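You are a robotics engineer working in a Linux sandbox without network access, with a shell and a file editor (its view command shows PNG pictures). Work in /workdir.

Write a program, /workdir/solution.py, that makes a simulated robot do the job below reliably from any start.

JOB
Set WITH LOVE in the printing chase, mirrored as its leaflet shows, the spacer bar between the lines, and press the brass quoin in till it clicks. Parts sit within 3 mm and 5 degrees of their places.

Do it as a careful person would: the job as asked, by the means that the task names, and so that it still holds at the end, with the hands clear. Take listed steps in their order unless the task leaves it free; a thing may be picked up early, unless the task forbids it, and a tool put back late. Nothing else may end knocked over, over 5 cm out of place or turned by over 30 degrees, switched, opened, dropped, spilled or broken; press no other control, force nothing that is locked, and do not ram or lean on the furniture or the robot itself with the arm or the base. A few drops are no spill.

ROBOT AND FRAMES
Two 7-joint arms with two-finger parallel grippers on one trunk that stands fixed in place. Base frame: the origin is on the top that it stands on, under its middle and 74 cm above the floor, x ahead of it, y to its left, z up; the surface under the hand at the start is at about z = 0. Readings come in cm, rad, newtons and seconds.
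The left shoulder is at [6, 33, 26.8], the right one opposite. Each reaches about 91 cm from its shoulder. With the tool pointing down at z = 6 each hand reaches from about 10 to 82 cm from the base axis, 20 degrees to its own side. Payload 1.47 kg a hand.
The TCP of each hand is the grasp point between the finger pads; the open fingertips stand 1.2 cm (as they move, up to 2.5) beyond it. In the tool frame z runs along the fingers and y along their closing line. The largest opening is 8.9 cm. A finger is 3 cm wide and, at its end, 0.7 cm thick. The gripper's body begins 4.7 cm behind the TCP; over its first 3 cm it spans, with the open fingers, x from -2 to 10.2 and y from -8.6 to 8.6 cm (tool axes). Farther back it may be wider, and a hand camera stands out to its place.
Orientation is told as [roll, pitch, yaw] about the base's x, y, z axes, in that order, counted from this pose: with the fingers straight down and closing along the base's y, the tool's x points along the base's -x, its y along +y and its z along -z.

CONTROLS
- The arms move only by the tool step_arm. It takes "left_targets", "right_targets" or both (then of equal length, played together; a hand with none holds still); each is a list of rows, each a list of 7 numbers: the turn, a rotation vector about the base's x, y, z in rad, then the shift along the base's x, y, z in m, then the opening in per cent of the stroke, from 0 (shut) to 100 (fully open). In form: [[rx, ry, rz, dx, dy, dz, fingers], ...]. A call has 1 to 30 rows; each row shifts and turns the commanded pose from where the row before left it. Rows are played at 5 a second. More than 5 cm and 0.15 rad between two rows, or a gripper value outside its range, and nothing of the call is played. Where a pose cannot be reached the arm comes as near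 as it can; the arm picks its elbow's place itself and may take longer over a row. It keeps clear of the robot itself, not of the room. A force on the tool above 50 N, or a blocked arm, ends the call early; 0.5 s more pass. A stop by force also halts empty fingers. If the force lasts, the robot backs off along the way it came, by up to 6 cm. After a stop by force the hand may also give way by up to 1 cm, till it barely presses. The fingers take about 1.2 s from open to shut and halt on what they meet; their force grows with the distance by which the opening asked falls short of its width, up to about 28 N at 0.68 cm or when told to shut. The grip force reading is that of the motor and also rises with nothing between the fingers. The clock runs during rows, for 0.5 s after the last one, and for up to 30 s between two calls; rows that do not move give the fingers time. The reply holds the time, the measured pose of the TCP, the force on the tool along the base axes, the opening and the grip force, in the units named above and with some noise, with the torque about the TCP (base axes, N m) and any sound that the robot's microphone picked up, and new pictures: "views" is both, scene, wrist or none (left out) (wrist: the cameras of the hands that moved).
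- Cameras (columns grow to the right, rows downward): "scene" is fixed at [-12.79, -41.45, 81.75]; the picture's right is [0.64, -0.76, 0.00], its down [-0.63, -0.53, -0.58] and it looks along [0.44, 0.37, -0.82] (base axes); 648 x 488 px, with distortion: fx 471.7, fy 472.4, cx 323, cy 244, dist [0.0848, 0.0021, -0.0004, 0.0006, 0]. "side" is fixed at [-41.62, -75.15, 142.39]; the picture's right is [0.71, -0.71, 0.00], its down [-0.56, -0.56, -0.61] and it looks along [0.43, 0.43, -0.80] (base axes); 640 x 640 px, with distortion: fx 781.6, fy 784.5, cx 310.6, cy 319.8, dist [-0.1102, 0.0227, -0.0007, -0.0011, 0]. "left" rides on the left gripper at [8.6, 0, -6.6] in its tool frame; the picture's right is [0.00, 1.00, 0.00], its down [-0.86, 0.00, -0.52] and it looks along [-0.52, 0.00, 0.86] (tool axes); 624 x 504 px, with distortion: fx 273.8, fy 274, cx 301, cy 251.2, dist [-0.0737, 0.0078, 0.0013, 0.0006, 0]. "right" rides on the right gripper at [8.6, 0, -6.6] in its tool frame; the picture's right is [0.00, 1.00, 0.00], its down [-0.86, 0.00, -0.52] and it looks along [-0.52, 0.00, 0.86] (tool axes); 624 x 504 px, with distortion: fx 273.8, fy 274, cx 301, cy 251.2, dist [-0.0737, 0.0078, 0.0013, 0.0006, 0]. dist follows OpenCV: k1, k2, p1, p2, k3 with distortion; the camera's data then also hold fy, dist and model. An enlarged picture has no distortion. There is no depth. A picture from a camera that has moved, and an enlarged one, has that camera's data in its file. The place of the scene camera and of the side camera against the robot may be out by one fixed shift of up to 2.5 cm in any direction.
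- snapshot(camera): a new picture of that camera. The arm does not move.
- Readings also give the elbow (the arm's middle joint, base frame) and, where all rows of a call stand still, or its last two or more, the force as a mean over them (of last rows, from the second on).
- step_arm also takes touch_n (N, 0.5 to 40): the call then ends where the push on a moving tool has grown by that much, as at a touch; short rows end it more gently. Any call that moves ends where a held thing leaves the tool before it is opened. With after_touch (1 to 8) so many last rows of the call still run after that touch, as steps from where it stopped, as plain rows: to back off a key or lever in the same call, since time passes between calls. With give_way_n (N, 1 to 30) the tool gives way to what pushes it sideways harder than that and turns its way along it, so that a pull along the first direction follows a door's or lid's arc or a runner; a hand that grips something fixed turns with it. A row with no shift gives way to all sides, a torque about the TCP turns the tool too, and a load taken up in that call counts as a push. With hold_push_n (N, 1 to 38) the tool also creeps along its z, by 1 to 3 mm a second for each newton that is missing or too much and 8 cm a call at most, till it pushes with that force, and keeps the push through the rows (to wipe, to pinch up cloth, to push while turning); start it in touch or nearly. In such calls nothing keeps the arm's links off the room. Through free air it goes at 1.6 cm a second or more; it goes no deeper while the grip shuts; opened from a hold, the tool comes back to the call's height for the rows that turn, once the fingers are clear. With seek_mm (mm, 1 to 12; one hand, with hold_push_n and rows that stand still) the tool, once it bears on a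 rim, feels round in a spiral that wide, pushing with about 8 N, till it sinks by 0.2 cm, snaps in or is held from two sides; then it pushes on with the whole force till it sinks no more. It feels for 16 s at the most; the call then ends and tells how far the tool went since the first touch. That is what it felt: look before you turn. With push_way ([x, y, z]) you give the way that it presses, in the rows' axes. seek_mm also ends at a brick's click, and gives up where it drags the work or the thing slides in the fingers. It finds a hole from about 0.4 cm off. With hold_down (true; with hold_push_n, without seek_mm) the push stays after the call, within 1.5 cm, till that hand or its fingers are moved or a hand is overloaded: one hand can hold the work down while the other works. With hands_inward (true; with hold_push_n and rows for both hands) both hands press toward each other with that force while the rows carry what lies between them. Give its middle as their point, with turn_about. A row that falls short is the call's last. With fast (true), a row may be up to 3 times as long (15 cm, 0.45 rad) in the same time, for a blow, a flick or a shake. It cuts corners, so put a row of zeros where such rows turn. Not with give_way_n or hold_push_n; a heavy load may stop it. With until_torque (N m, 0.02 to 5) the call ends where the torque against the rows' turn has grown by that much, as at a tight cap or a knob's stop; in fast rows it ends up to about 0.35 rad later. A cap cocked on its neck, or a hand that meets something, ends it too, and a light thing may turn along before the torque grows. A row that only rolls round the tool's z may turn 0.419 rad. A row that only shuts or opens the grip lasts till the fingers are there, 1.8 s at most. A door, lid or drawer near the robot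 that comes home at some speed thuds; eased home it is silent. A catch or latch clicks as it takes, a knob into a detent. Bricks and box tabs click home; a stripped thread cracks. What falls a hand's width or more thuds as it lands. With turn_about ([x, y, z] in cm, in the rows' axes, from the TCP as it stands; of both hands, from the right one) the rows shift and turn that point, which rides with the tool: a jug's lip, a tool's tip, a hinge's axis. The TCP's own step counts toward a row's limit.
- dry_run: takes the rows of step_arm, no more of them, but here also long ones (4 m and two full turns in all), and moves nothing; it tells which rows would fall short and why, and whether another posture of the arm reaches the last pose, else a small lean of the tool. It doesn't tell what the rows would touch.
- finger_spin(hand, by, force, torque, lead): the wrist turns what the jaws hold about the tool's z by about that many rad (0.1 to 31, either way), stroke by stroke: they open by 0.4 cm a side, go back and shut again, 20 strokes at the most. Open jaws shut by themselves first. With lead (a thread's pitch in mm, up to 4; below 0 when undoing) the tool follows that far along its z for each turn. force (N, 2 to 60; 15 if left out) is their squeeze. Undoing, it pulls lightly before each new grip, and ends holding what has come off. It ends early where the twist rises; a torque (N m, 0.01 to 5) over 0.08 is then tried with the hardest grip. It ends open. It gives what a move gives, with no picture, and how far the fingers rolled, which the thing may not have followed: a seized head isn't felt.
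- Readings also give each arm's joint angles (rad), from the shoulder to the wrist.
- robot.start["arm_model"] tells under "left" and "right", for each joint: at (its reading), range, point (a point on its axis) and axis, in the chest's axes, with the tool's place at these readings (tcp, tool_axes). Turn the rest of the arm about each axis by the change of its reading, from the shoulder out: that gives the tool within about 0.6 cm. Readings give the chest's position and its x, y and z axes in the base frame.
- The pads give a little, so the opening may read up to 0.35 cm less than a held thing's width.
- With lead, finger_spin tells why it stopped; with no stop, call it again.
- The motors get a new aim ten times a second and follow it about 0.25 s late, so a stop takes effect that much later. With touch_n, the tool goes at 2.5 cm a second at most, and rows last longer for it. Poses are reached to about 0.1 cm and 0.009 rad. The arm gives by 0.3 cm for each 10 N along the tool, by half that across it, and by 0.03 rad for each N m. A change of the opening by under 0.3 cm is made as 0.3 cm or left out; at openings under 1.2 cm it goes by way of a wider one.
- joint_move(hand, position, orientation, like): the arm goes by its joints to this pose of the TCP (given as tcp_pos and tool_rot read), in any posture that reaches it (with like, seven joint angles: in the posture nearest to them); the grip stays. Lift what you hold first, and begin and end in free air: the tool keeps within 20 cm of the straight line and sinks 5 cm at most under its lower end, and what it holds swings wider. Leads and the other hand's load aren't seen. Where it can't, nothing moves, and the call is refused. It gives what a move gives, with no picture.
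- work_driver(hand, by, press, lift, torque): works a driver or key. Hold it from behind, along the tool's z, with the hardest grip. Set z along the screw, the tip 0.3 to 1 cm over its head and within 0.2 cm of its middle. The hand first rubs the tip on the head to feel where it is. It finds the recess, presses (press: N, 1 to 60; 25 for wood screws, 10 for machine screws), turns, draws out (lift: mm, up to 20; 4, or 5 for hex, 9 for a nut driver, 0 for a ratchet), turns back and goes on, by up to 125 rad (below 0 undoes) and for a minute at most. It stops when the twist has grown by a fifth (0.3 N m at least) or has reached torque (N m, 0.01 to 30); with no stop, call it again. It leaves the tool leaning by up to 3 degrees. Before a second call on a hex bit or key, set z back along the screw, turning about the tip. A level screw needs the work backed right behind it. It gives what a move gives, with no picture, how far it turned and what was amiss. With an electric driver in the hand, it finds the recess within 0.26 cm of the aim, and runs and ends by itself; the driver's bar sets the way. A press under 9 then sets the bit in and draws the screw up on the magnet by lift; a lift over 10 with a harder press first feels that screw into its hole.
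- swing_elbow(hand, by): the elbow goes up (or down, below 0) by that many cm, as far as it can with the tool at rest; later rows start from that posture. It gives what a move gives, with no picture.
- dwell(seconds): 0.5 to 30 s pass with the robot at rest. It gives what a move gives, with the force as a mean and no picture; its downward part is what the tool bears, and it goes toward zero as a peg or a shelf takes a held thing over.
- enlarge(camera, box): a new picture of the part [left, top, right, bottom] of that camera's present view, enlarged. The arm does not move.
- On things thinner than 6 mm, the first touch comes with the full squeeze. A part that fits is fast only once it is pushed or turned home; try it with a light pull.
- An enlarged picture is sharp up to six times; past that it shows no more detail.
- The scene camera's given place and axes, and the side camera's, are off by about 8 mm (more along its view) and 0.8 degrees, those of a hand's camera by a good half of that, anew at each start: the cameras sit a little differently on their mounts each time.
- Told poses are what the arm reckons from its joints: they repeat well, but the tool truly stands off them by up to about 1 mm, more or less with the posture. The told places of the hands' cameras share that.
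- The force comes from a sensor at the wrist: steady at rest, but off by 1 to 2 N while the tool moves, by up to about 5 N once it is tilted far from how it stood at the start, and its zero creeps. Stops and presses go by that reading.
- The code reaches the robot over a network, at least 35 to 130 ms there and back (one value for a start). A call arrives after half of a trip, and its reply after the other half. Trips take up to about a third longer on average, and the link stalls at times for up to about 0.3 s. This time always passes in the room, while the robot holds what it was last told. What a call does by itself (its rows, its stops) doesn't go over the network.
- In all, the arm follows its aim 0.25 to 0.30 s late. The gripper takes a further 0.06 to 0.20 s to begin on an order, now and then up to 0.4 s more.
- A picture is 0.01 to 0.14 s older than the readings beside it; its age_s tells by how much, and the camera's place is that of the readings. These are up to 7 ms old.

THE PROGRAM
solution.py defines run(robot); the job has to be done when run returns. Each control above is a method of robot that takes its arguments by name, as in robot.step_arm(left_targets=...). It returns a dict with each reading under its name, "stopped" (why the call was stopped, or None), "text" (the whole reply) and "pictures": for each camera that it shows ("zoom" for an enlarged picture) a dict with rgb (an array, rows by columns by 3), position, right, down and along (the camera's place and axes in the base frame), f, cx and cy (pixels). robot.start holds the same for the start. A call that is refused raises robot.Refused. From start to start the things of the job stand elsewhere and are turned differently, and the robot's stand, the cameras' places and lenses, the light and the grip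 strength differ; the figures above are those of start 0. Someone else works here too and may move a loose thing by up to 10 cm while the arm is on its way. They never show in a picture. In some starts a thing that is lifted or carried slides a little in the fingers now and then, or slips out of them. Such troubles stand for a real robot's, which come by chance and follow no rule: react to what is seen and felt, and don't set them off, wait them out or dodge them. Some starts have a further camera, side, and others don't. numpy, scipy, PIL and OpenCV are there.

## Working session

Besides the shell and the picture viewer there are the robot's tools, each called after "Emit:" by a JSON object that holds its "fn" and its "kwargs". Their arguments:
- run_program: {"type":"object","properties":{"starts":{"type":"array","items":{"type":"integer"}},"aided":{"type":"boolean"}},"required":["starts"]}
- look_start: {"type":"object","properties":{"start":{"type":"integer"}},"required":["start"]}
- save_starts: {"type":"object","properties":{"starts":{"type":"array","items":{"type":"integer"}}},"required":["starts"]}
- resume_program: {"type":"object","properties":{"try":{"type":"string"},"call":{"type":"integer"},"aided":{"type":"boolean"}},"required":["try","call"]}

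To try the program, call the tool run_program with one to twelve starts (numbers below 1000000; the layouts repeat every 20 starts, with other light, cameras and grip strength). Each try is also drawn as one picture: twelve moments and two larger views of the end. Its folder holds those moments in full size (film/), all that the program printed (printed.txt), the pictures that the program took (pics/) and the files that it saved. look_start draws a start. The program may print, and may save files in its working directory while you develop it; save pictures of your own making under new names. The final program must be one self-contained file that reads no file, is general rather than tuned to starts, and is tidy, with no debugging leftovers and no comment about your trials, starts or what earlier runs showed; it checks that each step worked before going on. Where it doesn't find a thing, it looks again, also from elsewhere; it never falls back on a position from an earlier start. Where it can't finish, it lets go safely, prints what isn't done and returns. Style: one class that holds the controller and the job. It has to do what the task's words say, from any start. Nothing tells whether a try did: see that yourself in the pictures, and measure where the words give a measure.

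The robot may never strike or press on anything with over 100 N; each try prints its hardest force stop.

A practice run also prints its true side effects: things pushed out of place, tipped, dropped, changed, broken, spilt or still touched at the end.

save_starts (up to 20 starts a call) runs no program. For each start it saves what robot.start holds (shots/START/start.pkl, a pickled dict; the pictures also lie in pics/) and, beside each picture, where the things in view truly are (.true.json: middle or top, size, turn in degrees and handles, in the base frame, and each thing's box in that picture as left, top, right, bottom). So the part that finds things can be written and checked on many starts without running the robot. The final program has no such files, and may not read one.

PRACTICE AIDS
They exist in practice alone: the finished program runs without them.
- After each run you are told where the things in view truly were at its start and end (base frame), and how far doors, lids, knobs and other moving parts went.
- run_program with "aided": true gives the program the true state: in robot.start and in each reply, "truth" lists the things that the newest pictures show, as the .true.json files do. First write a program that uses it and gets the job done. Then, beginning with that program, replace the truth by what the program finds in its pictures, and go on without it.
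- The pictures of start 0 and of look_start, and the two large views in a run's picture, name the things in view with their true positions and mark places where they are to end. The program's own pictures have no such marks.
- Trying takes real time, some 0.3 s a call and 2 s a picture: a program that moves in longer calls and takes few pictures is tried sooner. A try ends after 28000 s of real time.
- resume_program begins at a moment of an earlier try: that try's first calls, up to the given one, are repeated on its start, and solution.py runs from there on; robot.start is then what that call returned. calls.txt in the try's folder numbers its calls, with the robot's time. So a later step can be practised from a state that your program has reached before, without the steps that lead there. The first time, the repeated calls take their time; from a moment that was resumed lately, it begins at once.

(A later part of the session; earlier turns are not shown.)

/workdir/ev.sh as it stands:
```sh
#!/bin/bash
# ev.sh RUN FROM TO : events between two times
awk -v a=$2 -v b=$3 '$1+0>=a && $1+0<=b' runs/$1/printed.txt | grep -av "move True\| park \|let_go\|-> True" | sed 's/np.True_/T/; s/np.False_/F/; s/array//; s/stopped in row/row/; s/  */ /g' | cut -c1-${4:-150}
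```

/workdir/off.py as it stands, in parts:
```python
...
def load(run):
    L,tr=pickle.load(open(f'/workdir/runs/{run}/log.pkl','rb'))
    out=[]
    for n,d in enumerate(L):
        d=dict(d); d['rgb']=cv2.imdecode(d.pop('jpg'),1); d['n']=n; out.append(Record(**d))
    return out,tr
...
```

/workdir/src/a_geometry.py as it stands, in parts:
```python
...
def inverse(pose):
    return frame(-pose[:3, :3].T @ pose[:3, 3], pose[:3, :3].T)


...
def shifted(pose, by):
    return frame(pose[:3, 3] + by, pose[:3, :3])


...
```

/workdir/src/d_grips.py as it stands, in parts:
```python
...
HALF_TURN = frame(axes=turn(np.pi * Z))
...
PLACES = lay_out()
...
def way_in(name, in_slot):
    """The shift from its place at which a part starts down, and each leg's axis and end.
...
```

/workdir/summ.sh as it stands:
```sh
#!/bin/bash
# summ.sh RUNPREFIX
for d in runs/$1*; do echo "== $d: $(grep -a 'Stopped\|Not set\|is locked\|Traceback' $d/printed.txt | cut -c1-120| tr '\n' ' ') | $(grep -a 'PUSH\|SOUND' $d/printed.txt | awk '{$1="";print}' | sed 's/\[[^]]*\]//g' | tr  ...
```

```bash
cd /workdir && ./summ.sh 023; grep -a "DROP" runs/023_start445/printed.txt; T=$(grep -a "DROP quoin" runs/023_start445/printed.txt | awk '{print int($1)}'); ./ev.sh 023_start445 $T $((T+120)) 170
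```

```text
== runs/023_start440: Stopped: too many attempts at I. Not set: I, T, H, spacer, O, quoin - the quoin is not locked.  | 
   adv: W W I I I I T T H H I I I I I T H spacer spacer L L L L L O O V E quoin quoin W W W W I W I T I T I I   set_in False: 0 overlook: 1 lost: 15 left: 0
== runs/023_start443: WITH LOVE is set and the quoin is locked.  |  PUSH 15   snap;
   adv: W W I T T W W T H H spacer I spacer L L L L O O O O O O V E E H H E E quoin quoin quoin   set_in False: 0 overlook: 2 lost: 4 left: 2
== runs/023_start445: Stopped: the I was not found. Not set: I, T, H, quoin - the quoin is not locked.  | 
   adv: W I I T T H H spacer spacer spacer spacer spacer spacer L L L L O O O O V V E E H quoin quoin I I I I I I I I   set_in False: 0 overlook: 1 lost: 5 left: 0
== runs/023_start452: WITH LOVE is set and the quoin is locked.  |  PUSH 15   snap;
   adv: W W I I I I I T H H H H spacer spacer spacer spacer spacer L L O V V E E quoin quoin quoin   set_in False: 1 overlook: 2 lost: 4 left: 2
== runs/023_start453: WITH LOVE is set and the quoin is locked.  |  PUSH 15   snap;
   adv: W W I T T H H H spacer spacer I I spacer spacer spacer spacer spacer L L L L O O O O V V V E E E quoin quoin quoin quoin quoin quoin   set_in False: 0 overlook: 2 lost: 3 left: 3
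== runs/023_start454: WITH LOVE is set and the quoin is locked.  |  PUSH 15   snap;
   adv: W W W W I I I I T T T H spacer spacer spacer L L L L L O O O V V V V E E E quoin quoin quoin I I I I T T H quoin   set_in False: 0 overlook: 2 lost: 8 left: 1
== runs/023_start456: WITH LOVE is set and the quoin is locked.  |  PUSH 15   snap;
   adv: W W I I I I T T T T H H spacer spacer L L L L O V E E I I I I I I T H quoin quoin quoin quoin   set_in False: 0 overlook: 2 lost: 5 left: 0
== runs/023_start458: Stopped: too many attempts at H. Not set: H, spacer, quoin - the quoin is not locked.  | 
   adv: W W I T T T T H H H H spacer spacer spacer L L O O O O V V V E E I I I I T T H H E quoin H H H H H H H H   set_in False: 2 overlook: 1 lost: 7 left: 0
 206.7   DROP I [3.86 3.86 8.6 ]
 276.9   DROP T [-5.7   0.11  8.6 ]
 356.2   DROP H [-29.95  -3.12   8.56]
 435.1   DROP spacer [28.13  1.85  8.66]
 706.3   DROP L [-3.2  0.5  8.6]
 896.9   DROP O [ 2.85 -3.97  8.6 ]
1030.5   DROP V [24.7  -2.72  8.62]
1101.5   DROP E [-1.28  2.36  8.6 ]
1219.3   DROP quoin [2.36 1.08 8.6 ]
1219.3 DROP quoin [2.36 1.08 8.6 ]
1219.3 held #365 False None open 6.88
1219.3 advance quoin
1219.3 survey [31.11 -3.6 0. ] 26 16
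1230.2 chase #366 True [29.98 3.01 -0.03] yaw -89.9 tilt 0.2
1230.2 recheck #367 W off [ 0. 0.01 -0.01 0.07 0.17 -0.02]
1230.2 recheck #368 LOST <I [32.42 1.56 2.45] yaw -89.9 tilt 0.3>
1230.2 recheck #369 T off [-0.05 0.01 0. 0.07 0.23 0.05]
1230.2 recheck #370 LOST <spacer [30.02 2.23 1.97] yaw 90.1 tilt 0.2>
1230.2 recheck #371 L off [-0.01 0.02 -0.02 0.06 0.17 -0.08]
1230.2 recheck #372 LOST <O [27.56 0.67 2.44] yaw 90.7 tilt 0.3>
1230.2 recheck #373 V off [-0.29 0.02 0.19 -3.21 17.43 -0.78]
1230.2 recheck #374 E off [-0.07 -0.02 -0.19 -1.52 0.84 -0.18]
1230.2 recheck #375 H off [-0.04 0.01 0.01 0.07 0.16 -0.14]
1230.2 note #378 <quoin [31.07 1.56 4.7 ] yaw 90.8 tilt 3.8> share 1.00
1230.2 plan <quoin [31.07 1.56 4.7 ] yaw 90.8 tilt 3.8> (right, <aim3 open 8.9 gap 0.52 grip [ 1.17 -0. 1.84]>, [29.98 8.47 2.25] yaw 90.1 tilt 0.2)
1247.7 chase #379 True [30.03 2.99 0.03] yaw -89.9 tilt 0.3
1247.7 recheck #380 W off [ 0.01 0.01 0.01 0.26 0.08 -0.32]
1247.7 recheck #381 T off [ 0.01 -0. 0.01 0.26 0.08 0.01]
1247.7 recheck #382 L off [ 0. -0.01 -0.02 0.26 0.08 0.02]
1247.7 recheck #383 V off [ 0.02 -0. -0.01 0.26 0.09 -0.12]
1247.7 recheck #384 E off [ 0.03 0.03 -0.01 0.26 0.08 -0.17]
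1247.7 recheck #385 H off [-0.01 0. 0.02 0.26 0.08 0.03]
1247.7 recheck #386 quoin off [ 6.93 1.05 2.31 -1.17 -0.77 -0.89]
1247.7 advance I
1247.7 plan <quoin [31.1 1.52 4.63] yaw 89.2 tilt 1.7> (right, <aim0 open 3.0 gap 0.52 grip [0. 0. 2.1]>, [ 33.04 -15.98 1.6 ] yaw 0.0 tilt 0.0)
1264.9 chase #389 True [29.99 3. -0.02] yaw -89.9 tilt 0.2
1264.9 recheck #390 W off [-0. 0.05 -0. 0.16 0.12 -0.01]
1264.9 recheck #391 T off [-0.02 0.05 0.01 0.16 0.12 0.08]
1264.9 recheck #392 L off [-0. 0.09 -0.02 0.16 0.12 0.08]
1264.9 recheck #393 V off [ 0. 0.06 -0.01 0.16 0.12 -0.03]
1264.9 recheck #394 E off [-0.01 0.14 0. 0.16 0.12 -0.54]
1264.9 recheck #395 H off [-0.04 0.05 0.01 0.16 0.12 0.08]
1264.9 recheck #396 quoin off [ 6.92 0.95 2.64 -3.56 -0.83 0.08]
1279.1 held #399 True (T, ([ 0.01, -0.04, 0.08, 1.54, 0.06, -0.06])) open 1.4
1279.1 set_aside right [ 33.04 -15.98 1.6 ] yaw 0.0 tilt 0.0
1283.8 held #400 True (T, ([ 0.01, -0.18, -0.18, 3.82, 0.2 , 0.07])) open 1.4
1288.6 move False row 11 (right han at [19.25 3.03 3.99] miss [-0.01 -0.01 0.6 -0.17 -0. -0.06] F [-0.5, -0.1, 1.0] open 1.4
1294.2 advance I
1319.6 plan <H [32.5 6.34 2.44] yaw 90.2 tilt 0.0> (left, <aim0 open 4.2 gap 0.11 grip [0.32 0. 3.03]>, [32.96 22.02 1.77] yaw 90.0 tilt 0.0)
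1325.9 chase #403 True [29.92 2.99 -0. ] yaw -90.1 tilt 0.1
1325.9 recheck #404 W off [ 0.01 0. -0.01 -0.05 0.08 0.04]
1325.9 recheck #405 T off [ 0.01 -0.01 -0. -0.06 0.13 0.09]
1325.9 recheck #406 V off [ 0.02 0.02 0. -0.08 0.11 0.01]
1325.9 recheck #407 E off [ 0.04 0.03 0.01 -0.06 0.08 0.07]
1325.9 recheck #408 H off [ 0. -0.01 0. -0.05 0.08 0.11]
1325.9 note #410 <O [27.52 0.6 2.46] yaw 90.0 tilt 0.0> share 0.82
1325.9 advance I
1325.9 plan <H [32.37 6.27 2.46] yaw 90.0 tilt 0.0> (left, <aim0 open 4.2 gap 0.11 grip [0.32 0. 3.03]>, [32.96 22.02 1.77] yaw 90.0 tilt 0.0)
```

```bash
cd /workdir && ./ev.sh 023_start445 1326 2000 150 | grep -av "recheck #[0-9]* [A-Za-z]* off\| chase #" | head -70
```

```text
1359.5 held #420 True (T, ([-0.17, -0.13, 0.02, 0.4 , -0.34, -0.13])) open 3.19
1359.5 set_aside left [32.96 22.02 1.77] yaw 90.0 tilt 0.0
1362.5 held #421 True (T, ([ 0.01, 0. , 0.03, 0.07, -0.17, 0.05])) open 3.19
1367.1 move False row 12 (left hand at [-19.16 3.19 4.87] miss [ 0. -0.03 0.19 -0.11 0.06 -0.1 ] F [0.3, -0.2, 1.6] open 3.19
1372.6 advance I
1372.6 plan <T [32.37 3.56 2.48] yaw -90.1 tilt 0.0> (left, <aim0 open 4.8 gap 0.12 grip [0.29 0. 3.03]>, [38.96 22.03 1.77] yaw -90.0 tilt 0.0)
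1392.0 advance I
1392.0 plan <O [27.45 0.62 2.47] yaw 101.4 tilt 0.0> (left, <aim0 open 4.2 gap -0.12 grip [-0.29 0. 3.03]>, [38.96 22.03 1.77] yaw 90.0 tilt 0.0)
1415.4 note #441 <spacer [29.89 0.56 3.71] yaw 89.4 tilt 89.4> share 0.79
1415.4 plan <O [27.46 0.68 2.43] yaw 94.0 tilt 0.0> (left, <aim0 open 4.7 gap -0.68 grip [0. 0. 2.81]>, [38.96 22.03 1.77] yaw 180.0 tilt 0.0)
1443.9 recheck #449 LOST <spacer [29.92 0.58 3.72] yaw 89.7 tilt 89.4>
1443.9 advance I
1443.9 plan <T [32.44 3.6 2.43] yaw -90.0 tilt 0.0> (left, <aim0 open 4.8 gap 0.15 grip [0. 0. 2.8]>, [38.96 19.03 1.77] yaw 90.0 tilt 0.0)
1462.8 note #459 <spacer [29.9 2.31 2.01] yaw 88.5 tilt 0.0> share 0.96
1462.8 advance I
1462.8 plan <T [32.43 3.56 2.48] yaw -89.9 tilt 0.0> (left, <aim0 open 4.8 gap 0.10 grip [-1.2 0. 2.8]>, [38.96 19.03 1.77] yaw -90.0 tilt 0.0)
1494.1 held #469 True (T, ([ 0.05, 0.11, 0.07, -0.04, -0.34, -0.06])) open 3.19
1494.1 set_aside left [38.96 19.03 1.77] yaw -90.0 tilt 0.0
1497.3 held #470 True (T, ([-0. , 0.03, -0.04, 0.01, 0.11, -0.03])) open 3.19
1501.8 move False row 12 (left hand at [-17.15 9.17 4.62] miss [ 0.06 -0.04 0.21 0. 0. 0. ] F [0.3, -0.3, 1.1] open 3.19
1507.4 advance I
1507.4 survey [32.42 1.56 2.45] 26 16
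1510.6 survey [30. 3.02 0. ] 35 28 0.00
1514.7 survey [29.96 23.02 0. ] 35 28 0.00
1520.2 survey [29.91 43.02 0. ] 35 28 0.00
1527.1 survey [ 30.04 -16.98 0. ] 35 28 0.00
1540.7 survey [ 30.09 -36.98 0. ] 35 28 0.00
1545.7 survey [18. 2.99 0. ] 35 28 0.90
1556.1 survey [17.96 22.99 0. ] 35 28 0.90
1563.1 survey [17.91 42.99 0. ] 35 28 0.90
1569.0 survey [ 18.04 -17.01 0. ] 35 28 0.90
1579.2 survey [ 18.09 -37.01 0. ] 35 28 0.90
1579.2 DRY r rows 5 turn 0.0 at [ 14.55 -39.82 26.06] 4: the arm would meet the robot's body; short by 2.7 cm and 
1579.2 travel failed right [ 14.55 -39.82 26.06] yaw 38.4 tilt 17.8
1579.2 DRY r rows 5 turn 0.8 at [ 13.61 -36.43 26.06] 4: the arm would meet the robot's body; short by 2.7 cm and 
1579.2 travel failed right [ 13.61 -36.43 26.06] yaw -7.4 tilt 17.8
1584.7 survey [38. 3.03 0. ] 35 28 -0.50
1594.0 survey [37.96 23.03 0. ] 35 28 -0.50
1600.2 survey [37.91 43.03 0. ] 35 28 -0.50
1606.8 survey [ 38.04 -16.97 0. ] 35 28 -0.50
1618.6 survey [ 38.09 -36.97 0. ] 35 28 -0.50
```

```bash
cd /workdir && cat sv.py; cat t15.py; python - <<'E'
import pickle
L,_=pickle.load(open('runs/023_start445/log.pkl','rb'))
for i,d in enumerate(L):
    if 1290<d['t']<1330 or 1500<d['t']<1516: print(i,round(d['t'],1),d['by'],d['hand'],end=' | ')
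E
```

```text
import sys
exec(open('/workdir/off.py').read())
L,_=load(sys.argv[1]); N=[int(x) for x in sys.argv[2].split(',')]
sc=float(sys.argv[3]) if len(sys.argv)>3 else 1
show.sheet([shown(L,n) for n in N],'/workdir/v/s.png',min(len(N),int(3/sc)),sc,['%d %s'%(n,L[n].by[0]) for n in N])
"""redo examine on logged views"""
import sys,time
exec(open('/workdir/off.py').read())
for a in sys.argv[1:]:
  run,N=a.split(':'); L,_=load(run)
  for n in map(int,N.split(',')):
    v=L[n]; s=state(v); s.look=lambda *a:v; old=list(s.parts); t=time.time()
    s.examine(v.hand,v.point,4)
    print(run,n,v.by[0],'%.1fs'%(time.time()-t),[(p.name,bool(p.sure),p.pose[:3,3].round(2).tolist(),round(p.pose[2,2],2)) for p in s.parts if not any(p is o for o in old)])
401 1294.2 ['recheck'] right | 402 1294.2 ['scan'] right | 403 1325.9 ['recheck_chase'] left | 404 1325.9 ['recheck'] left | 405 1325.9 ['recheck'] left | 406 1325.9 ['recheck'] left | 407 1325.9 ['recheck'] left | 408 1325.9 ['recheck'] left | 409 1325.9 ['scan'] left | 410 1325.9 ['examine'] left | 471 1507.4 ['recheck'] left | 472 1507.4 ['scan'] left | 473 1510.6 ['recheck_chase'] left | 474 1510.6 ['recheck'] left | 475 1510.6 ['recheck'] left | 476 1510.6 ['recheck'] left | 477 1510.6 ['recheck'] left | 478 1510.6 ['recheck'] left | 479 1510.6 ['recheck'] left | 480 1510.6 ['scan'] left | 481 1514.7 ['recheck_chase'] left | 482 1514.7 ['recheck'] left | 483 1514.7 ['recheck'] left | 484 1514.7 ['recheck'] left | 485 1514.7 ['recheck'] left | 486 1514.7 ['recheck'] left | 487 1514.7 ['recheck'] left | 488 1514.7 ['recheck'] left | 489 1514.7 ['recheck'] left | 490 1514.7 ['recheck'] left | 491 1514.7 ['recheck'] left | 492 1514.7 ['scan'] left | 
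```

```bash
cd /workdir && python sv.py 023_start445 409,410,480,473,450,460 1; cat off.py
```

```text
import glob,pickle,json,show,os
src=''.join(open(f).read() for f in sorted(glob.glob('/workdir/src/*.py')))
exec(compile(src,'main','exec'))
np.set_printoptions(suppress=True,precision=3,linewidth=170)
def mkview(p,mount=np.eye(4),opening=8.88):
    told=frame(p['position'],Rotation.from_matrix(np.array([p['right'],p['down'],p['along']]).T).as_matrix())
    tool=told@inverse(frame(CAMERA_PLACE,CAMERA_AXES))
    return Record(rgb=p['rgb'],told=told,pose=told@mount,f=p['f'],centre=np.array([p['cx'],p['cy']]),fingers=finger_boxes(tool,opening),tool=tool)
def load(run):
    L,tr=pickle.load(open(f'/workdir/runs/{run}/log.pkl','rb'))
    out=[]
    for n,d in enumerate(L):
        d=dict(d); d['rgb']=cv2.imdecode(d.pop('jpg'),1); d['n']=n; out.append(Record(**d))
    return out,tr
RUNS=[os.path.basename(os.path.dirname(f)) for f in sorted(glob.glob('/workdir/runs/00[67]*/log.pkl'))]
def draw(v,name,pose,im=None,c=(0,255,0)):
    im=v.rgb.copy() if im is None else im
    pts,_,_,k=part_edges(SHAPES[name],carry(inverse(pose),v.pose[:3,3]))
    for p in project(v,carry(pose,pts)): cv2.circle(im,tuple(np.int32(np.round(p))),1,c,-1)
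    return im
def state(v):
    """a Typesetter as it stood when this view was taken"""
    s=Typesetter.__new__(Typesetter); s.parts=[Record(name=n,pose=p,sure=u) for n,p,u in v.parts]
    s.chase,s.board,s.leaflet=v.chase,v.board,v.leaflet; s.doubts=[]; s.last_seen={}; s.held=v.held and Record(**v.held)
    if v.white is not None: v.labels,v.warmth=materials(v.rgb,v.white)
    return s
def shown(L,n):
    """view n with what was believed just after it"""
    v=L[n]; w=L[min(n+1,len(L)-1)]; im=v.rgb.copy()
    for name,p,u in w.parts: draw(v,name,p,im)
    if w.held and v.held: draw(v,w.held['name'],v.tool@inverse(w.held['grip']),im,(0,255,255))
    if v.by[0]=='recheck_chase':
        for p in project(v,carry(w.chase,chase_edges(carry(inverse(w.chase),v.pose[:3,3]))[0])): cv2.circle(im,tuple(np.int32(np.round(p))),1,(255,0,0),-1)
    return im
```

View /workdir/v/s.png

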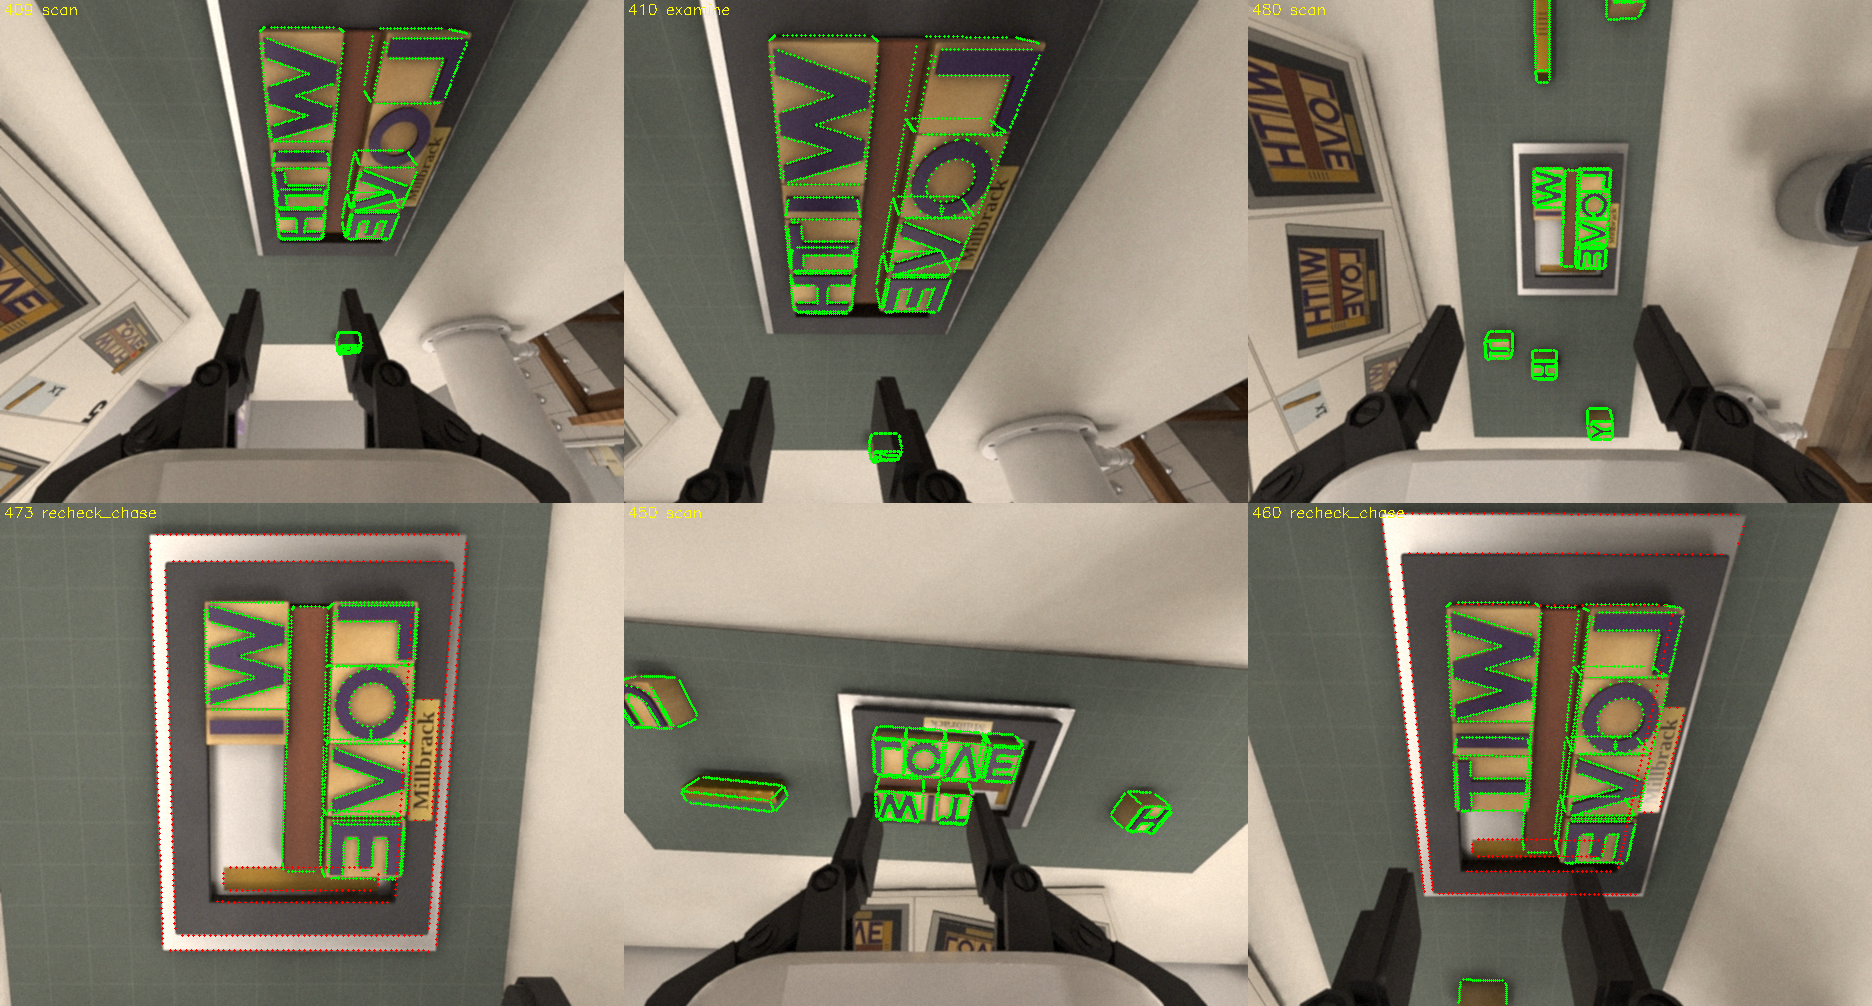

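```bash
cd /workdir && T=$(grep -a "DROP quoin" runs/023_start440/printed.txt | awk '{print int($1)}'); ./ev.sh 023_start440 $T $((T+130)) 150 | grep -av "recheck #[0-9]* [A-Za-z]* off\| chase #" | head -40; echo ======; T=$(grep -a "advance H" runs/023_start458/printed.txt | awk '{print int($1)}' | tail -10 | head -1);  ./ev.sh 023_start458 $T $((T+330)) 150 | grep -av "recheck #[0-9]* [A-GI-Za-z]* off\| chase #\|DRY" | head -60
```

```text
1363.3 DROP quoin [3.52 0.39 8.6 ]
1363.3 held #347 False None open 6.89
1363.3 advance quoin
1363.3 survey [25.28 -9.64 0. ] 26 16
1374.8 recheck #351 LOST <I [27.61 -3.43 2.46] yaw -90.1 tilt 0.2>
1374.8 recheck #354 LOST <spacer [25.13 -2.69 1.98] yaw 90.1 tilt 0.2>
1374.8 recheck #356 LOST <O [22.73 -4.34 2.44] yaw -89.9 tilt 0.2>
1374.8 note #360 <quoin [24.32 -4.25 5.21] yaw 84.1 tilt 14.0> share 1.00
1374.8 plan <quoin [24.32 -4.25 5.21] yaw 84.1 tilt 14.0> (right, <aim3 open 8.9 gap 0.52 grip [ 1.17 -0. 1.84]>, [25.1 3.48 2.26] yaw 90.1 tilt 0.2)
1385.7 recheck #362 LOST <W [27.66 -6.14 2.35] yaw -90.2 tilt 2.7>
1385.7 note #370 <U? [27.65 -3.05 5.39] yaw -10.3 tilt 89.4> share 0.83
1385.7 advance W
1385.7 plan <U? [27.65 -3.05 5.39] yaw -10.3 tilt 89.4> (right, <aim0 open 4.2 gap 0.48 grip [2.5 0. 1.38]>, [ 28.12 -20.99 2.04] yaw -90.0 tilt 90.0)
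1411.1 recheck #378 LOST <U? [27.66 -3.07 5.39] yaw -13.1 tilt 89.2>
1411.1 note #380 <I [27.56 -4.23 2.78] yaw 89.9 tilt 47.4> share 1.00
1411.1 advance W
1411.1 plan <I [27.56 -4.23 2.78] yaw 89.9 tilt 47.4> (right, <aim0 open 4.2 gap 0.43 grip [-2.25 0. 1.78]>, [ 31.12 -20.98 1.3 ] yaw 89.9 tilt 90.0)
1440.7 recheck #387 LOST <I [27.54 -4.23 2.79] yaw 89.9 tilt 47.3>
1440.7 advance W
1440.7 plan <H [27.56 1.28 2.49] yaw -89.9 tilt 0.3> (right, <aim0 open 4.2 gap 0.11 grip [-0.32 0. 3.03]>, [ 28.12 -20.99 1.77] yaw 90.0 tilt 0.0)
1485.2 held #397 True (T, ([-0.08, -0.02, 0.03, 0.04, 0.12, 0. ])) open 3.19
1485.2 set_aside right [ 28.12 -20.99 1.77] yaw 90.0 tilt 0.0
======
1521.2 recheck #369 LOST <T [27.61 3.52 3.37] yaw -89.6 tilt 0.8>
1521.2 note #371 <H [27.57 6.78 2.46] yaw -90.5 tilt 0.0> share 1.00
1521.2 note #371 <T [27.57 3.68 2.46] yaw -89.8 tilt 0.1> share 0.79
1521.2 advance H
1521.2 plan <H [27.57 6.78 2.46] yaw -90.5 tilt 0.0> (left, <aim0 open 4.8 gap 0.11 grip [-1.2 0. 2.8]>, [27.91 15.98 1.77] yaw -90.0 tilt 0.0)
1552.2 recheck #378 H off [-0.48 -0.1 0.02 0.25 0.15 -0.4 ]
1562.8 held #381 True (T, ([ 0.02, -0.11, -0.02, -0.07, -0. , -0.12])) open 3.2
1562.8 set_aside left [27.91 15.98 1.77] yaw -90.0 tilt 0.0
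1565.7 held #382 True (T, ([ 0.03, -0.01, -0.02, -0.05, -0.1 , 0. ])) open 3.2
1570.4 move False row 12 (left hand at [-14.11 2.53 4.57] miss [ 0.03 -0.06 0.18 0. 0. -0.11] F [0.0, 0.3, 0.6] open 3.2
1576.2 advance H
1576.2 plan <H [27.84 15.91 1.76] yaw -89.8 tilt 0.0> (left, <aim3 open 4.8 gap 0.80 grip [-0.47 0. 2.54]>, [27.68 6.26 2.44] yaw -89.8 tilt 0.3)
1588.5 held #388 True (T, ([ 0.04, -0.12, 0.03, -0.03, -0.07, -0.33])) open 3.2
1588.5 set_in left [0. 0. 0.] yaw 0.0 tilt 0.0
1591.5 held #389 True (T, ([-0.02, 0.03, 0.01, -0.05, -0.15, -0.1 ])) open 3.2
1595.8 move False row 9 (left hand) at [-4.08 2.74 6.11] miss [ 0.02 -0.08 0.18 0. 0. 0. ] F [-0.3, 0.5, 0.6] open 3.2
1608.0 recheck #393 H off [-0.03 -0.1 0.01 0.21 0.04 0.14]
1608.0 advance E
1608.0 plan <E [27.88 21.92 1.76] yaw 179.9 tilt 0.0> (left, <aim3 open 4.8 gap 0.80 grip [-0.59 0. 2.84]>, [22.79 6.37 2.45] yaw -89.8 tilt 0.2)
1623.3 held #398 True (T, ([-0.05, 0.03, 0.01, 0.41, -0.92, -0.34])) open 3.2
1623.3 set_in left [0. 0. 0.] yaw 0.0 tilt 0.0
1628.0 held #399 True (T, ([ 0.04, -0.19, -0. , 0.31, 1.8 , 0.08])) open 3.2
1632.3 move False row 9 (left hand) at [-4.41 -2.86 6.39] miss [-0.03 -0.05 0.18 -0.11 0. 0. ] F [0.2, 0.4, 0.3] open 3.2
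1645.7 advance quoin
1645.7 plan <quoin [35.22 25.03 1.6 ] yaw -179.9 tilt 0.0> (left, <aim3 open 8.9 gap 0.52 grip [ 1.17 -0. 1.84]>, [25.17 8.45 2.34] yaw 90.1 tilt 0.3)
1659.8 held #407 True (T, ([ 0.01, 0.05, 0.01, -0.24, 0.34, 0.06])) open 7.88
1659.8 set_in left [0. 0. 0.] yaw 180.0 tilt 0.0
1664.8 held #408 True (T, ([-0.12, 0.05, -0.01, 0.13, 1.77, -0.13])) open 7.88
1674.1 move False row 3 (left hand) at [-6.47 0.01 5.2 ] miss [ 0.02 0.03 1.06 -0.17 -0.11 0. ] F [-0.3, 1.9, 0.9] open 7.88
1678.3 held #410 True (T, ([ 0.04, 0.02, -0.02, -0.08, -0.05, -0.02])) open 7.88
1688.2 move False row 5 (left hand) at [-6.55 -0.12 4.23] miss [ 0.03 0.09 0.11 0. -0.11 0. ] F [0.0, 1.2, 0.8] open 7.88
1693.9 recheck #413 LOST <H [27.56 6.23 2.44] yaw -89.7 tilt 0.2>
1693.9 recheck #415 LOST <quoin [25.18 8.36 2.44] yaw 90.5 tilt 0.3>
1693.9 note #417 <H [27.54 6.16 2.96] yaw 89.7 tilt 21.5> share 0.84
1693.9 advance H
1693.9 plan <H [27.54 6.16 2.96] yaw 89.7 tilt 21.5> (left, <aim0 open 4.4 gap -0.29 grip [ 0. -2.1 2.25]>, [27.89 21.98 1.77] yaw 180.0 tilt 0.0)
1718.5 recheck #426 H off [-0.01 -0.04 0.45 21.3 0.45 0.19]
1726.4 move False row 7 (left hand) at [-3.2 3.57 6.11] miss [ 0.01 -0.09 0.34 -0.11 -0.05 -0.23] F [0.3, 0.5, 1.2] open 4.39
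1729.4 recheck #438 H off [-0.04 -0.03 0.44 21.46 1.46 0.44]
1729.4 advance H
1729.4 plan <H [27.57 6.27 2.87] yaw 90.9 tilt 21.7> (left, <aim0 open 3.8 gap -0.42 grip [0.55 0. 2.8 ]>, [27.89 21.98 1.77] yaw 90.0 tilt 0.0)
1755.7 recheck #449 H off [ 0.01 -0.09 0.48 21.33 -0.22 -0.04]
1763.6 move False row 6 (left hand) at [-3.76 0.91 6.63] miss [-0.43 -0.09 1.08 -0.2 0.1 -0.2 ] F [-0.2, 0.2, 1.6] open 3.8
1766.4 recheck #461 H off [ 0.01 -0.08 0.5 21.32 -0.45 0. ]
1766.4 advance H
1766.4 plan <H [27.53 6.2 2.93] yaw 90.1 tilt 21.3> (left, <aim0 open 4.4 gap -0.34 grip [ 0. -1.98 2.35]>, [27.89 21.98 1.77] yaw -0.0 tilt 0.0)
1788.8 recheck #472 H off [ 0.04 -0.17 0.41 20.96 -0.02 -0.07]
1797.0 move False row 7 (left hand) at [-3.27 3.29 6.08] miss [-0.01 0.02 0.3 0.25 0.31 -0.02] F [0.2, 0.2, 0.5] open 4.39
1800.0 recheck #484 H off [ 0.04 -0.17 0.42 20.93 0.07 -0.11]
1800.0 advance H
1800.0 plan <H [27.52 6.23 2.89] yaw 90.1 tilt 20.9> (left, <aim0 open 4.4 gap -0.47 grip [ 0. -0.3 3.06]>, [27.89 21.98 1.77] yaw -0.0 tilt 0.0)
1821.9 recheck #495 H off [ 0.03 -0.16 0.41 20.96 0. -0.06]
1829.2 move False row 7 (left hand) at [-3.29 1.44 6.19] miss [-0.04 0.04 0.35 -0.2 -0.04 0.04] F [0.7, 0.1, 1.5] open 4.39
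1832.2 recheck #507 H off [ 0.03 -0.16 0.41 21.22 -0.23 -0.05]
1832.2 advance H
1832.2 plan <H [27.54 6.23 2.87] yaw 90.1 tilt 21.1> (left, <aim0 open 3.8 gap -0.48 grip [1.2 0. 2.8]>, [27.89 21.98 1.77] yaw -90.0 tilt 0.0)
```

```bash
cd /workdir && python sv.py 023_start458 410,411,413,416,417,426 1; awk '$1+0>=1660 && $1+0<=1695' runs/023_start458/printed.txt | cut -c1-190
```

```text
1664.8    held #408 True (np.True_, array([-0.12,  0.05, -0.01,  0.13,  1.77, -0.13])) open 7.88
1664.8    chase #409 True [25.21  2.94 -0.01] yaw -89.8 tilt 0.3
1669.1    move True  at [-6.88  0.05  5.15] miss [ 0.   -0.11  0.11 -0.17  0.06  0.11] F [0.4, -1.4, 1.9] open 7.88
1671.8    move True  at [-6.42 -0.05  5.24] miss [-0.04  0.16  0.02  0.28  0.11  0.22] F [0.5, 4.6, 0.1] open 7.88
1674.1    move False stopped in row 3 (left hand) at [-6.47  0.01  5.2 ] miss [ 0.02  0.03  1.06 -0.17 -0.11  0.  ] F [-0.3, 1.9, 0.9] open 7.88
1678.3    held #410 True (np.True_, array([ 0.04,  0.02, -0.02, -0.08, -0.05, -0.02])) open 7.88
1678.3    chase #411 True [25.21  2.92  0.  ] yaw -89.8 tilt 0.3
1682.8    move True  at [-6.87 -0.1   5.12] miss [ 0.04 -0.01  0.09 -0.06  0.11  0.05] F [0.1, -0.1, -0.5] open 7.88
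1685.2    move True  at [-6.44 -0.15  5.21] miss [-0.04  0.15 -0.04  0.11  0.23 -0.12] F [-0.6, 3.0, 0.2] open 7.88
1688.2    move False stopped in row 5 (left hand) at [-6.55 -0.12  4.23] miss [ 0.03  0.09  0.11  0.   -0.11  0.  ] F [0.0, 1.2, 0.8] open 7.88
1689.4    let_go left
1693.9     chase #412 True [25.2   2.9  -0.04] yaw -89.8 tilt 0.0
1693.9     recheck #413 LOST <H [27.56  6.23  2.44] yaw -89.7 tilt 0.2>
1693.9     recheck #414 E off [-0.06 -0.07 -0.    0.03 -0.01  0.07]
1693.9     recheck #415 LOST <quoin [25.18  8.36  2.44] yaw 90.5 tilt 0.3>
1693.9     note #417 <H [27.54  6.16  2.96] yaw 89.7 tilt 21.5> share 0.84
1693.9   -> True
1693.9  advance H
1693.9   plan <H [27.54  6.16  2.96] yaw 89.7 tilt 21.5> (left, <aim0 open 4.4 gap -0.29 grip [ 0.   -2.1   2.25]>, [27.89 21.98  1.77] yaw 180.0 tilt 0.0)
```

View /workdir/v/s.png

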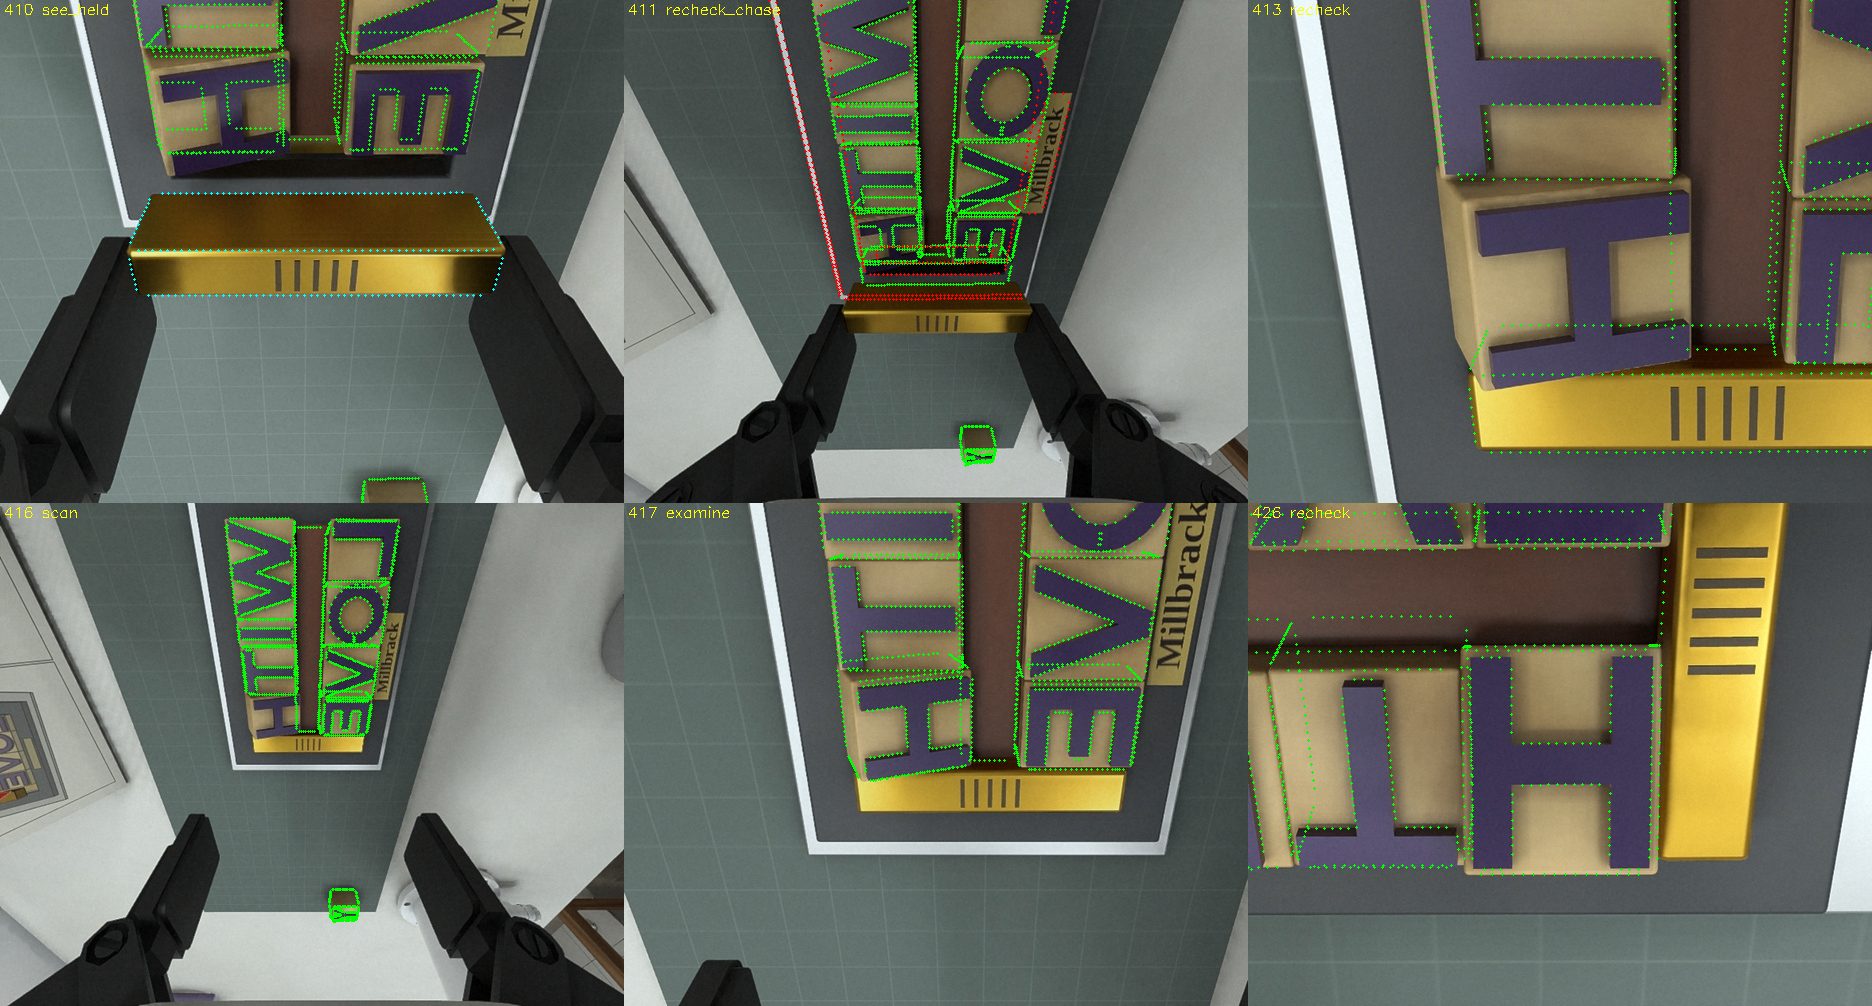

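```bash
cd /workdir && cat > t18.py <<'E'
import re,sys,glob
exec(open('/workdir/off.py').read())
res=[]
for f in sorted(glob.glob('runs/02[03]*/printed.txt')):
    L,_=pickle.load(open(f.replace('printed.txt','log.pkl'),'rb'))
    lines=open(f,errors='ignore').read().split('\n'); twin=None
    for i,l in enumerate(lines):
        if ' set_in ' in l: twin=HALF_TURN if 'yaw 180' in l or 'yaw -180' in l else np.eye(4)
        m=re.search(r'chase #(\d+)',l)
        if m and 'move True' in lines[i+1] and 'held #' in lines[i-1]:
            n=int(m.group(1)); h=L[n]['held']
            at=np.array(re.search(r'at \[([^\]]*)\]',lines[i+1]).group(1).split(),float)
            miss=np.array(re.search(r'miss \[([^\]]*)\]',lines[i+1]).group(1).split(),float)
            name=h['name']
            if name=='spacer': continue
            slot=any(p[0]=='spacer' and np.linalg.norm((inverse(L[n]['chase'])@p[1])[:3,3]-PLACES['spacer'][:3,3])<1 for p in L[n]['parts'])
            start,_=way_in(name,slot)
            want=(shifted(PLACES[name],start)@inverse(twin)@h['grip'])[:3,3]
            goal=at-np.array([-miss[1],miss[0],miss[2]])
            res.append((name,*(at-want)[:2],*(goal-want)[:2]))
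A=np.array([r[1:] for r in res]); print(len(A),'at-want sd',A[:,:2].std(0),'goal-want sd',A[:,2:].std(0),'max',np.abs(A).max(0))
print(np.percentile(np.abs(A),[50,90,97],axis=0))
print([(r[0],round(r[2],2),round(r[4],2)) for r in res if r[0]=='quoin'])
E
python t18.py; grep -a "" runs/023_start458/calls.txt | awk '$0 ~ /16[6-7][0-9]\./' | cut -c1-260 | head -12
```

```text
99 at-want sd [0.042 0.041] goal-want sd [0.044 0.037] max [0.14  0.17  0.121 0.149]
[[0.029 0.026 0.03  0.021]
 [0.072 0.056 0.076 0.067]
 [0.095 0.103 0.089 0.086]]
[('quoin', np.float64(0.04), np.float64(0.02)), ('quoin', np.float64(0.11), np.float64(0.05)), ('quoin', np.float64(0.09), np.float64(0.09)), ('quoin', np.float64(0.06), np.float64(0.05)), ('quoin', np.float64(0.01), np.float64(-0.01)), ('quoin', np.float64(0.04), np.float64(0.03)), ('quoin', np.float64(0.02), np.float64(-0.0)), ('quoin', np.float64(-0.01), np.float64(-0.0)), ('quoin', np.float64(0.03), np.float64(0.08)), ('quoin', np.float64(0.05), np.float64(-0.0)), ('quoin', np.float64(0.15), np.float64(0.15)), ('quoin', np.float64(0.02), np.float64(-0.02))]
1203 1660.4 s dry_run
1204 1664.8 s step_arm
1205 1664.9 s enlarge
1206 1665.3 s enlarge
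1207 1666.7 s step_arm
1208 1669.1 s step_arm
1209 1670.3 s step_arm
1210 1671.8 s step_arm
1211 1673.0 s step_arm
1212 1674.1 s step_arm
1213 1675.4 s step_arm
1214 1676.6 s step_arm
```

```bash
cd /workdir && python sv.py 023_start440 360,368,370,379,380,388 1; awk '$1+0>=1385 && $1+0<=1412' runs/023_start440/printed.txt | grep -av DRY | cut -c1-130
```

```text
1385.7   chase #361 True [25.12 -1.98 -0.01] yaw -89.9 tilt 0.2
1385.7   recheck #362 LOST <W [27.66 -6.14  2.35] yaw -90.2 tilt 2.7>
1385.7   recheck #363 T off [0.01 0.   0.01 0.18 0.05 0.17]
1385.7   recheck #364 H off [ 0.02 -0.    0.01  0.18  0.05  0.03]
1385.7   recheck #365 L off [-0.01  0.01 -0.01  0.17  0.05  0.03]
1385.7   recheck #366 V off [ 0.01  0.05 -0.01  0.11  0.02  0.06]
1385.7   recheck #367 E off [ 0.02  0.05 -0.    0.18  0.05  0.18]
1385.7   recheck #368 quoin off [  7.5   -0.92   2.55 -10.13   0.19 -13.51]
1385.7   note #370 <U? [27.65 -3.05  5.39] yaw -10.3 tilt 89.4> share 0.83
1385.7  advance W
1385.7   plan <U? [27.65 -3.05  5.39] yaw -10.3 tilt 89.4> (right, <aim0 open 4.2 gap 0.48 grip [2.5  0.   1.38]>, [ 28.12 -20.99 
1411.1   chase #371 True [25.11 -1.98 -0.  ] yaw -89.9 tilt 0.4
1411.1   recheck #372 T off [ 0.   -0.03  0.01  0.34 -0.13 -0.11]
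1411.1   recheck #373 H off [ 0.02 -0.    0.01  0.18  0.05  0.03]
1411.1   recheck #374 L off [-0.03 -0.02 -0.    0.32 -0.14  0.09]
1411.1   recheck #375 V off [ 0.01  0.05 -0.01  0.11  0.02  0.06]
1411.1   recheck #376 E off [ 0.02  0.05 -0.    0.18  0.05  0.18]
1411.1   recheck #377 quoin off [  7.58  -0.94   2.55 -11.29   0.68  -9.33]
1411.1   recheck #378 LOST <U? [27.66 -3.07  5.39] yaw -13.1 tilt 89.2>
1411.1   note #380 <I [27.56 -4.23  2.78] yaw 89.9 tilt 47.4> share 1.00
1411.1  advance W
1411.1   plan <I [27.56 -4.23  2.78] yaw 89.9 tilt 47.4> (right, <aim0 open 4.2 gap 0.43 grip [-2.25  0.    1.78]>, [ 31.12 -20.98
```

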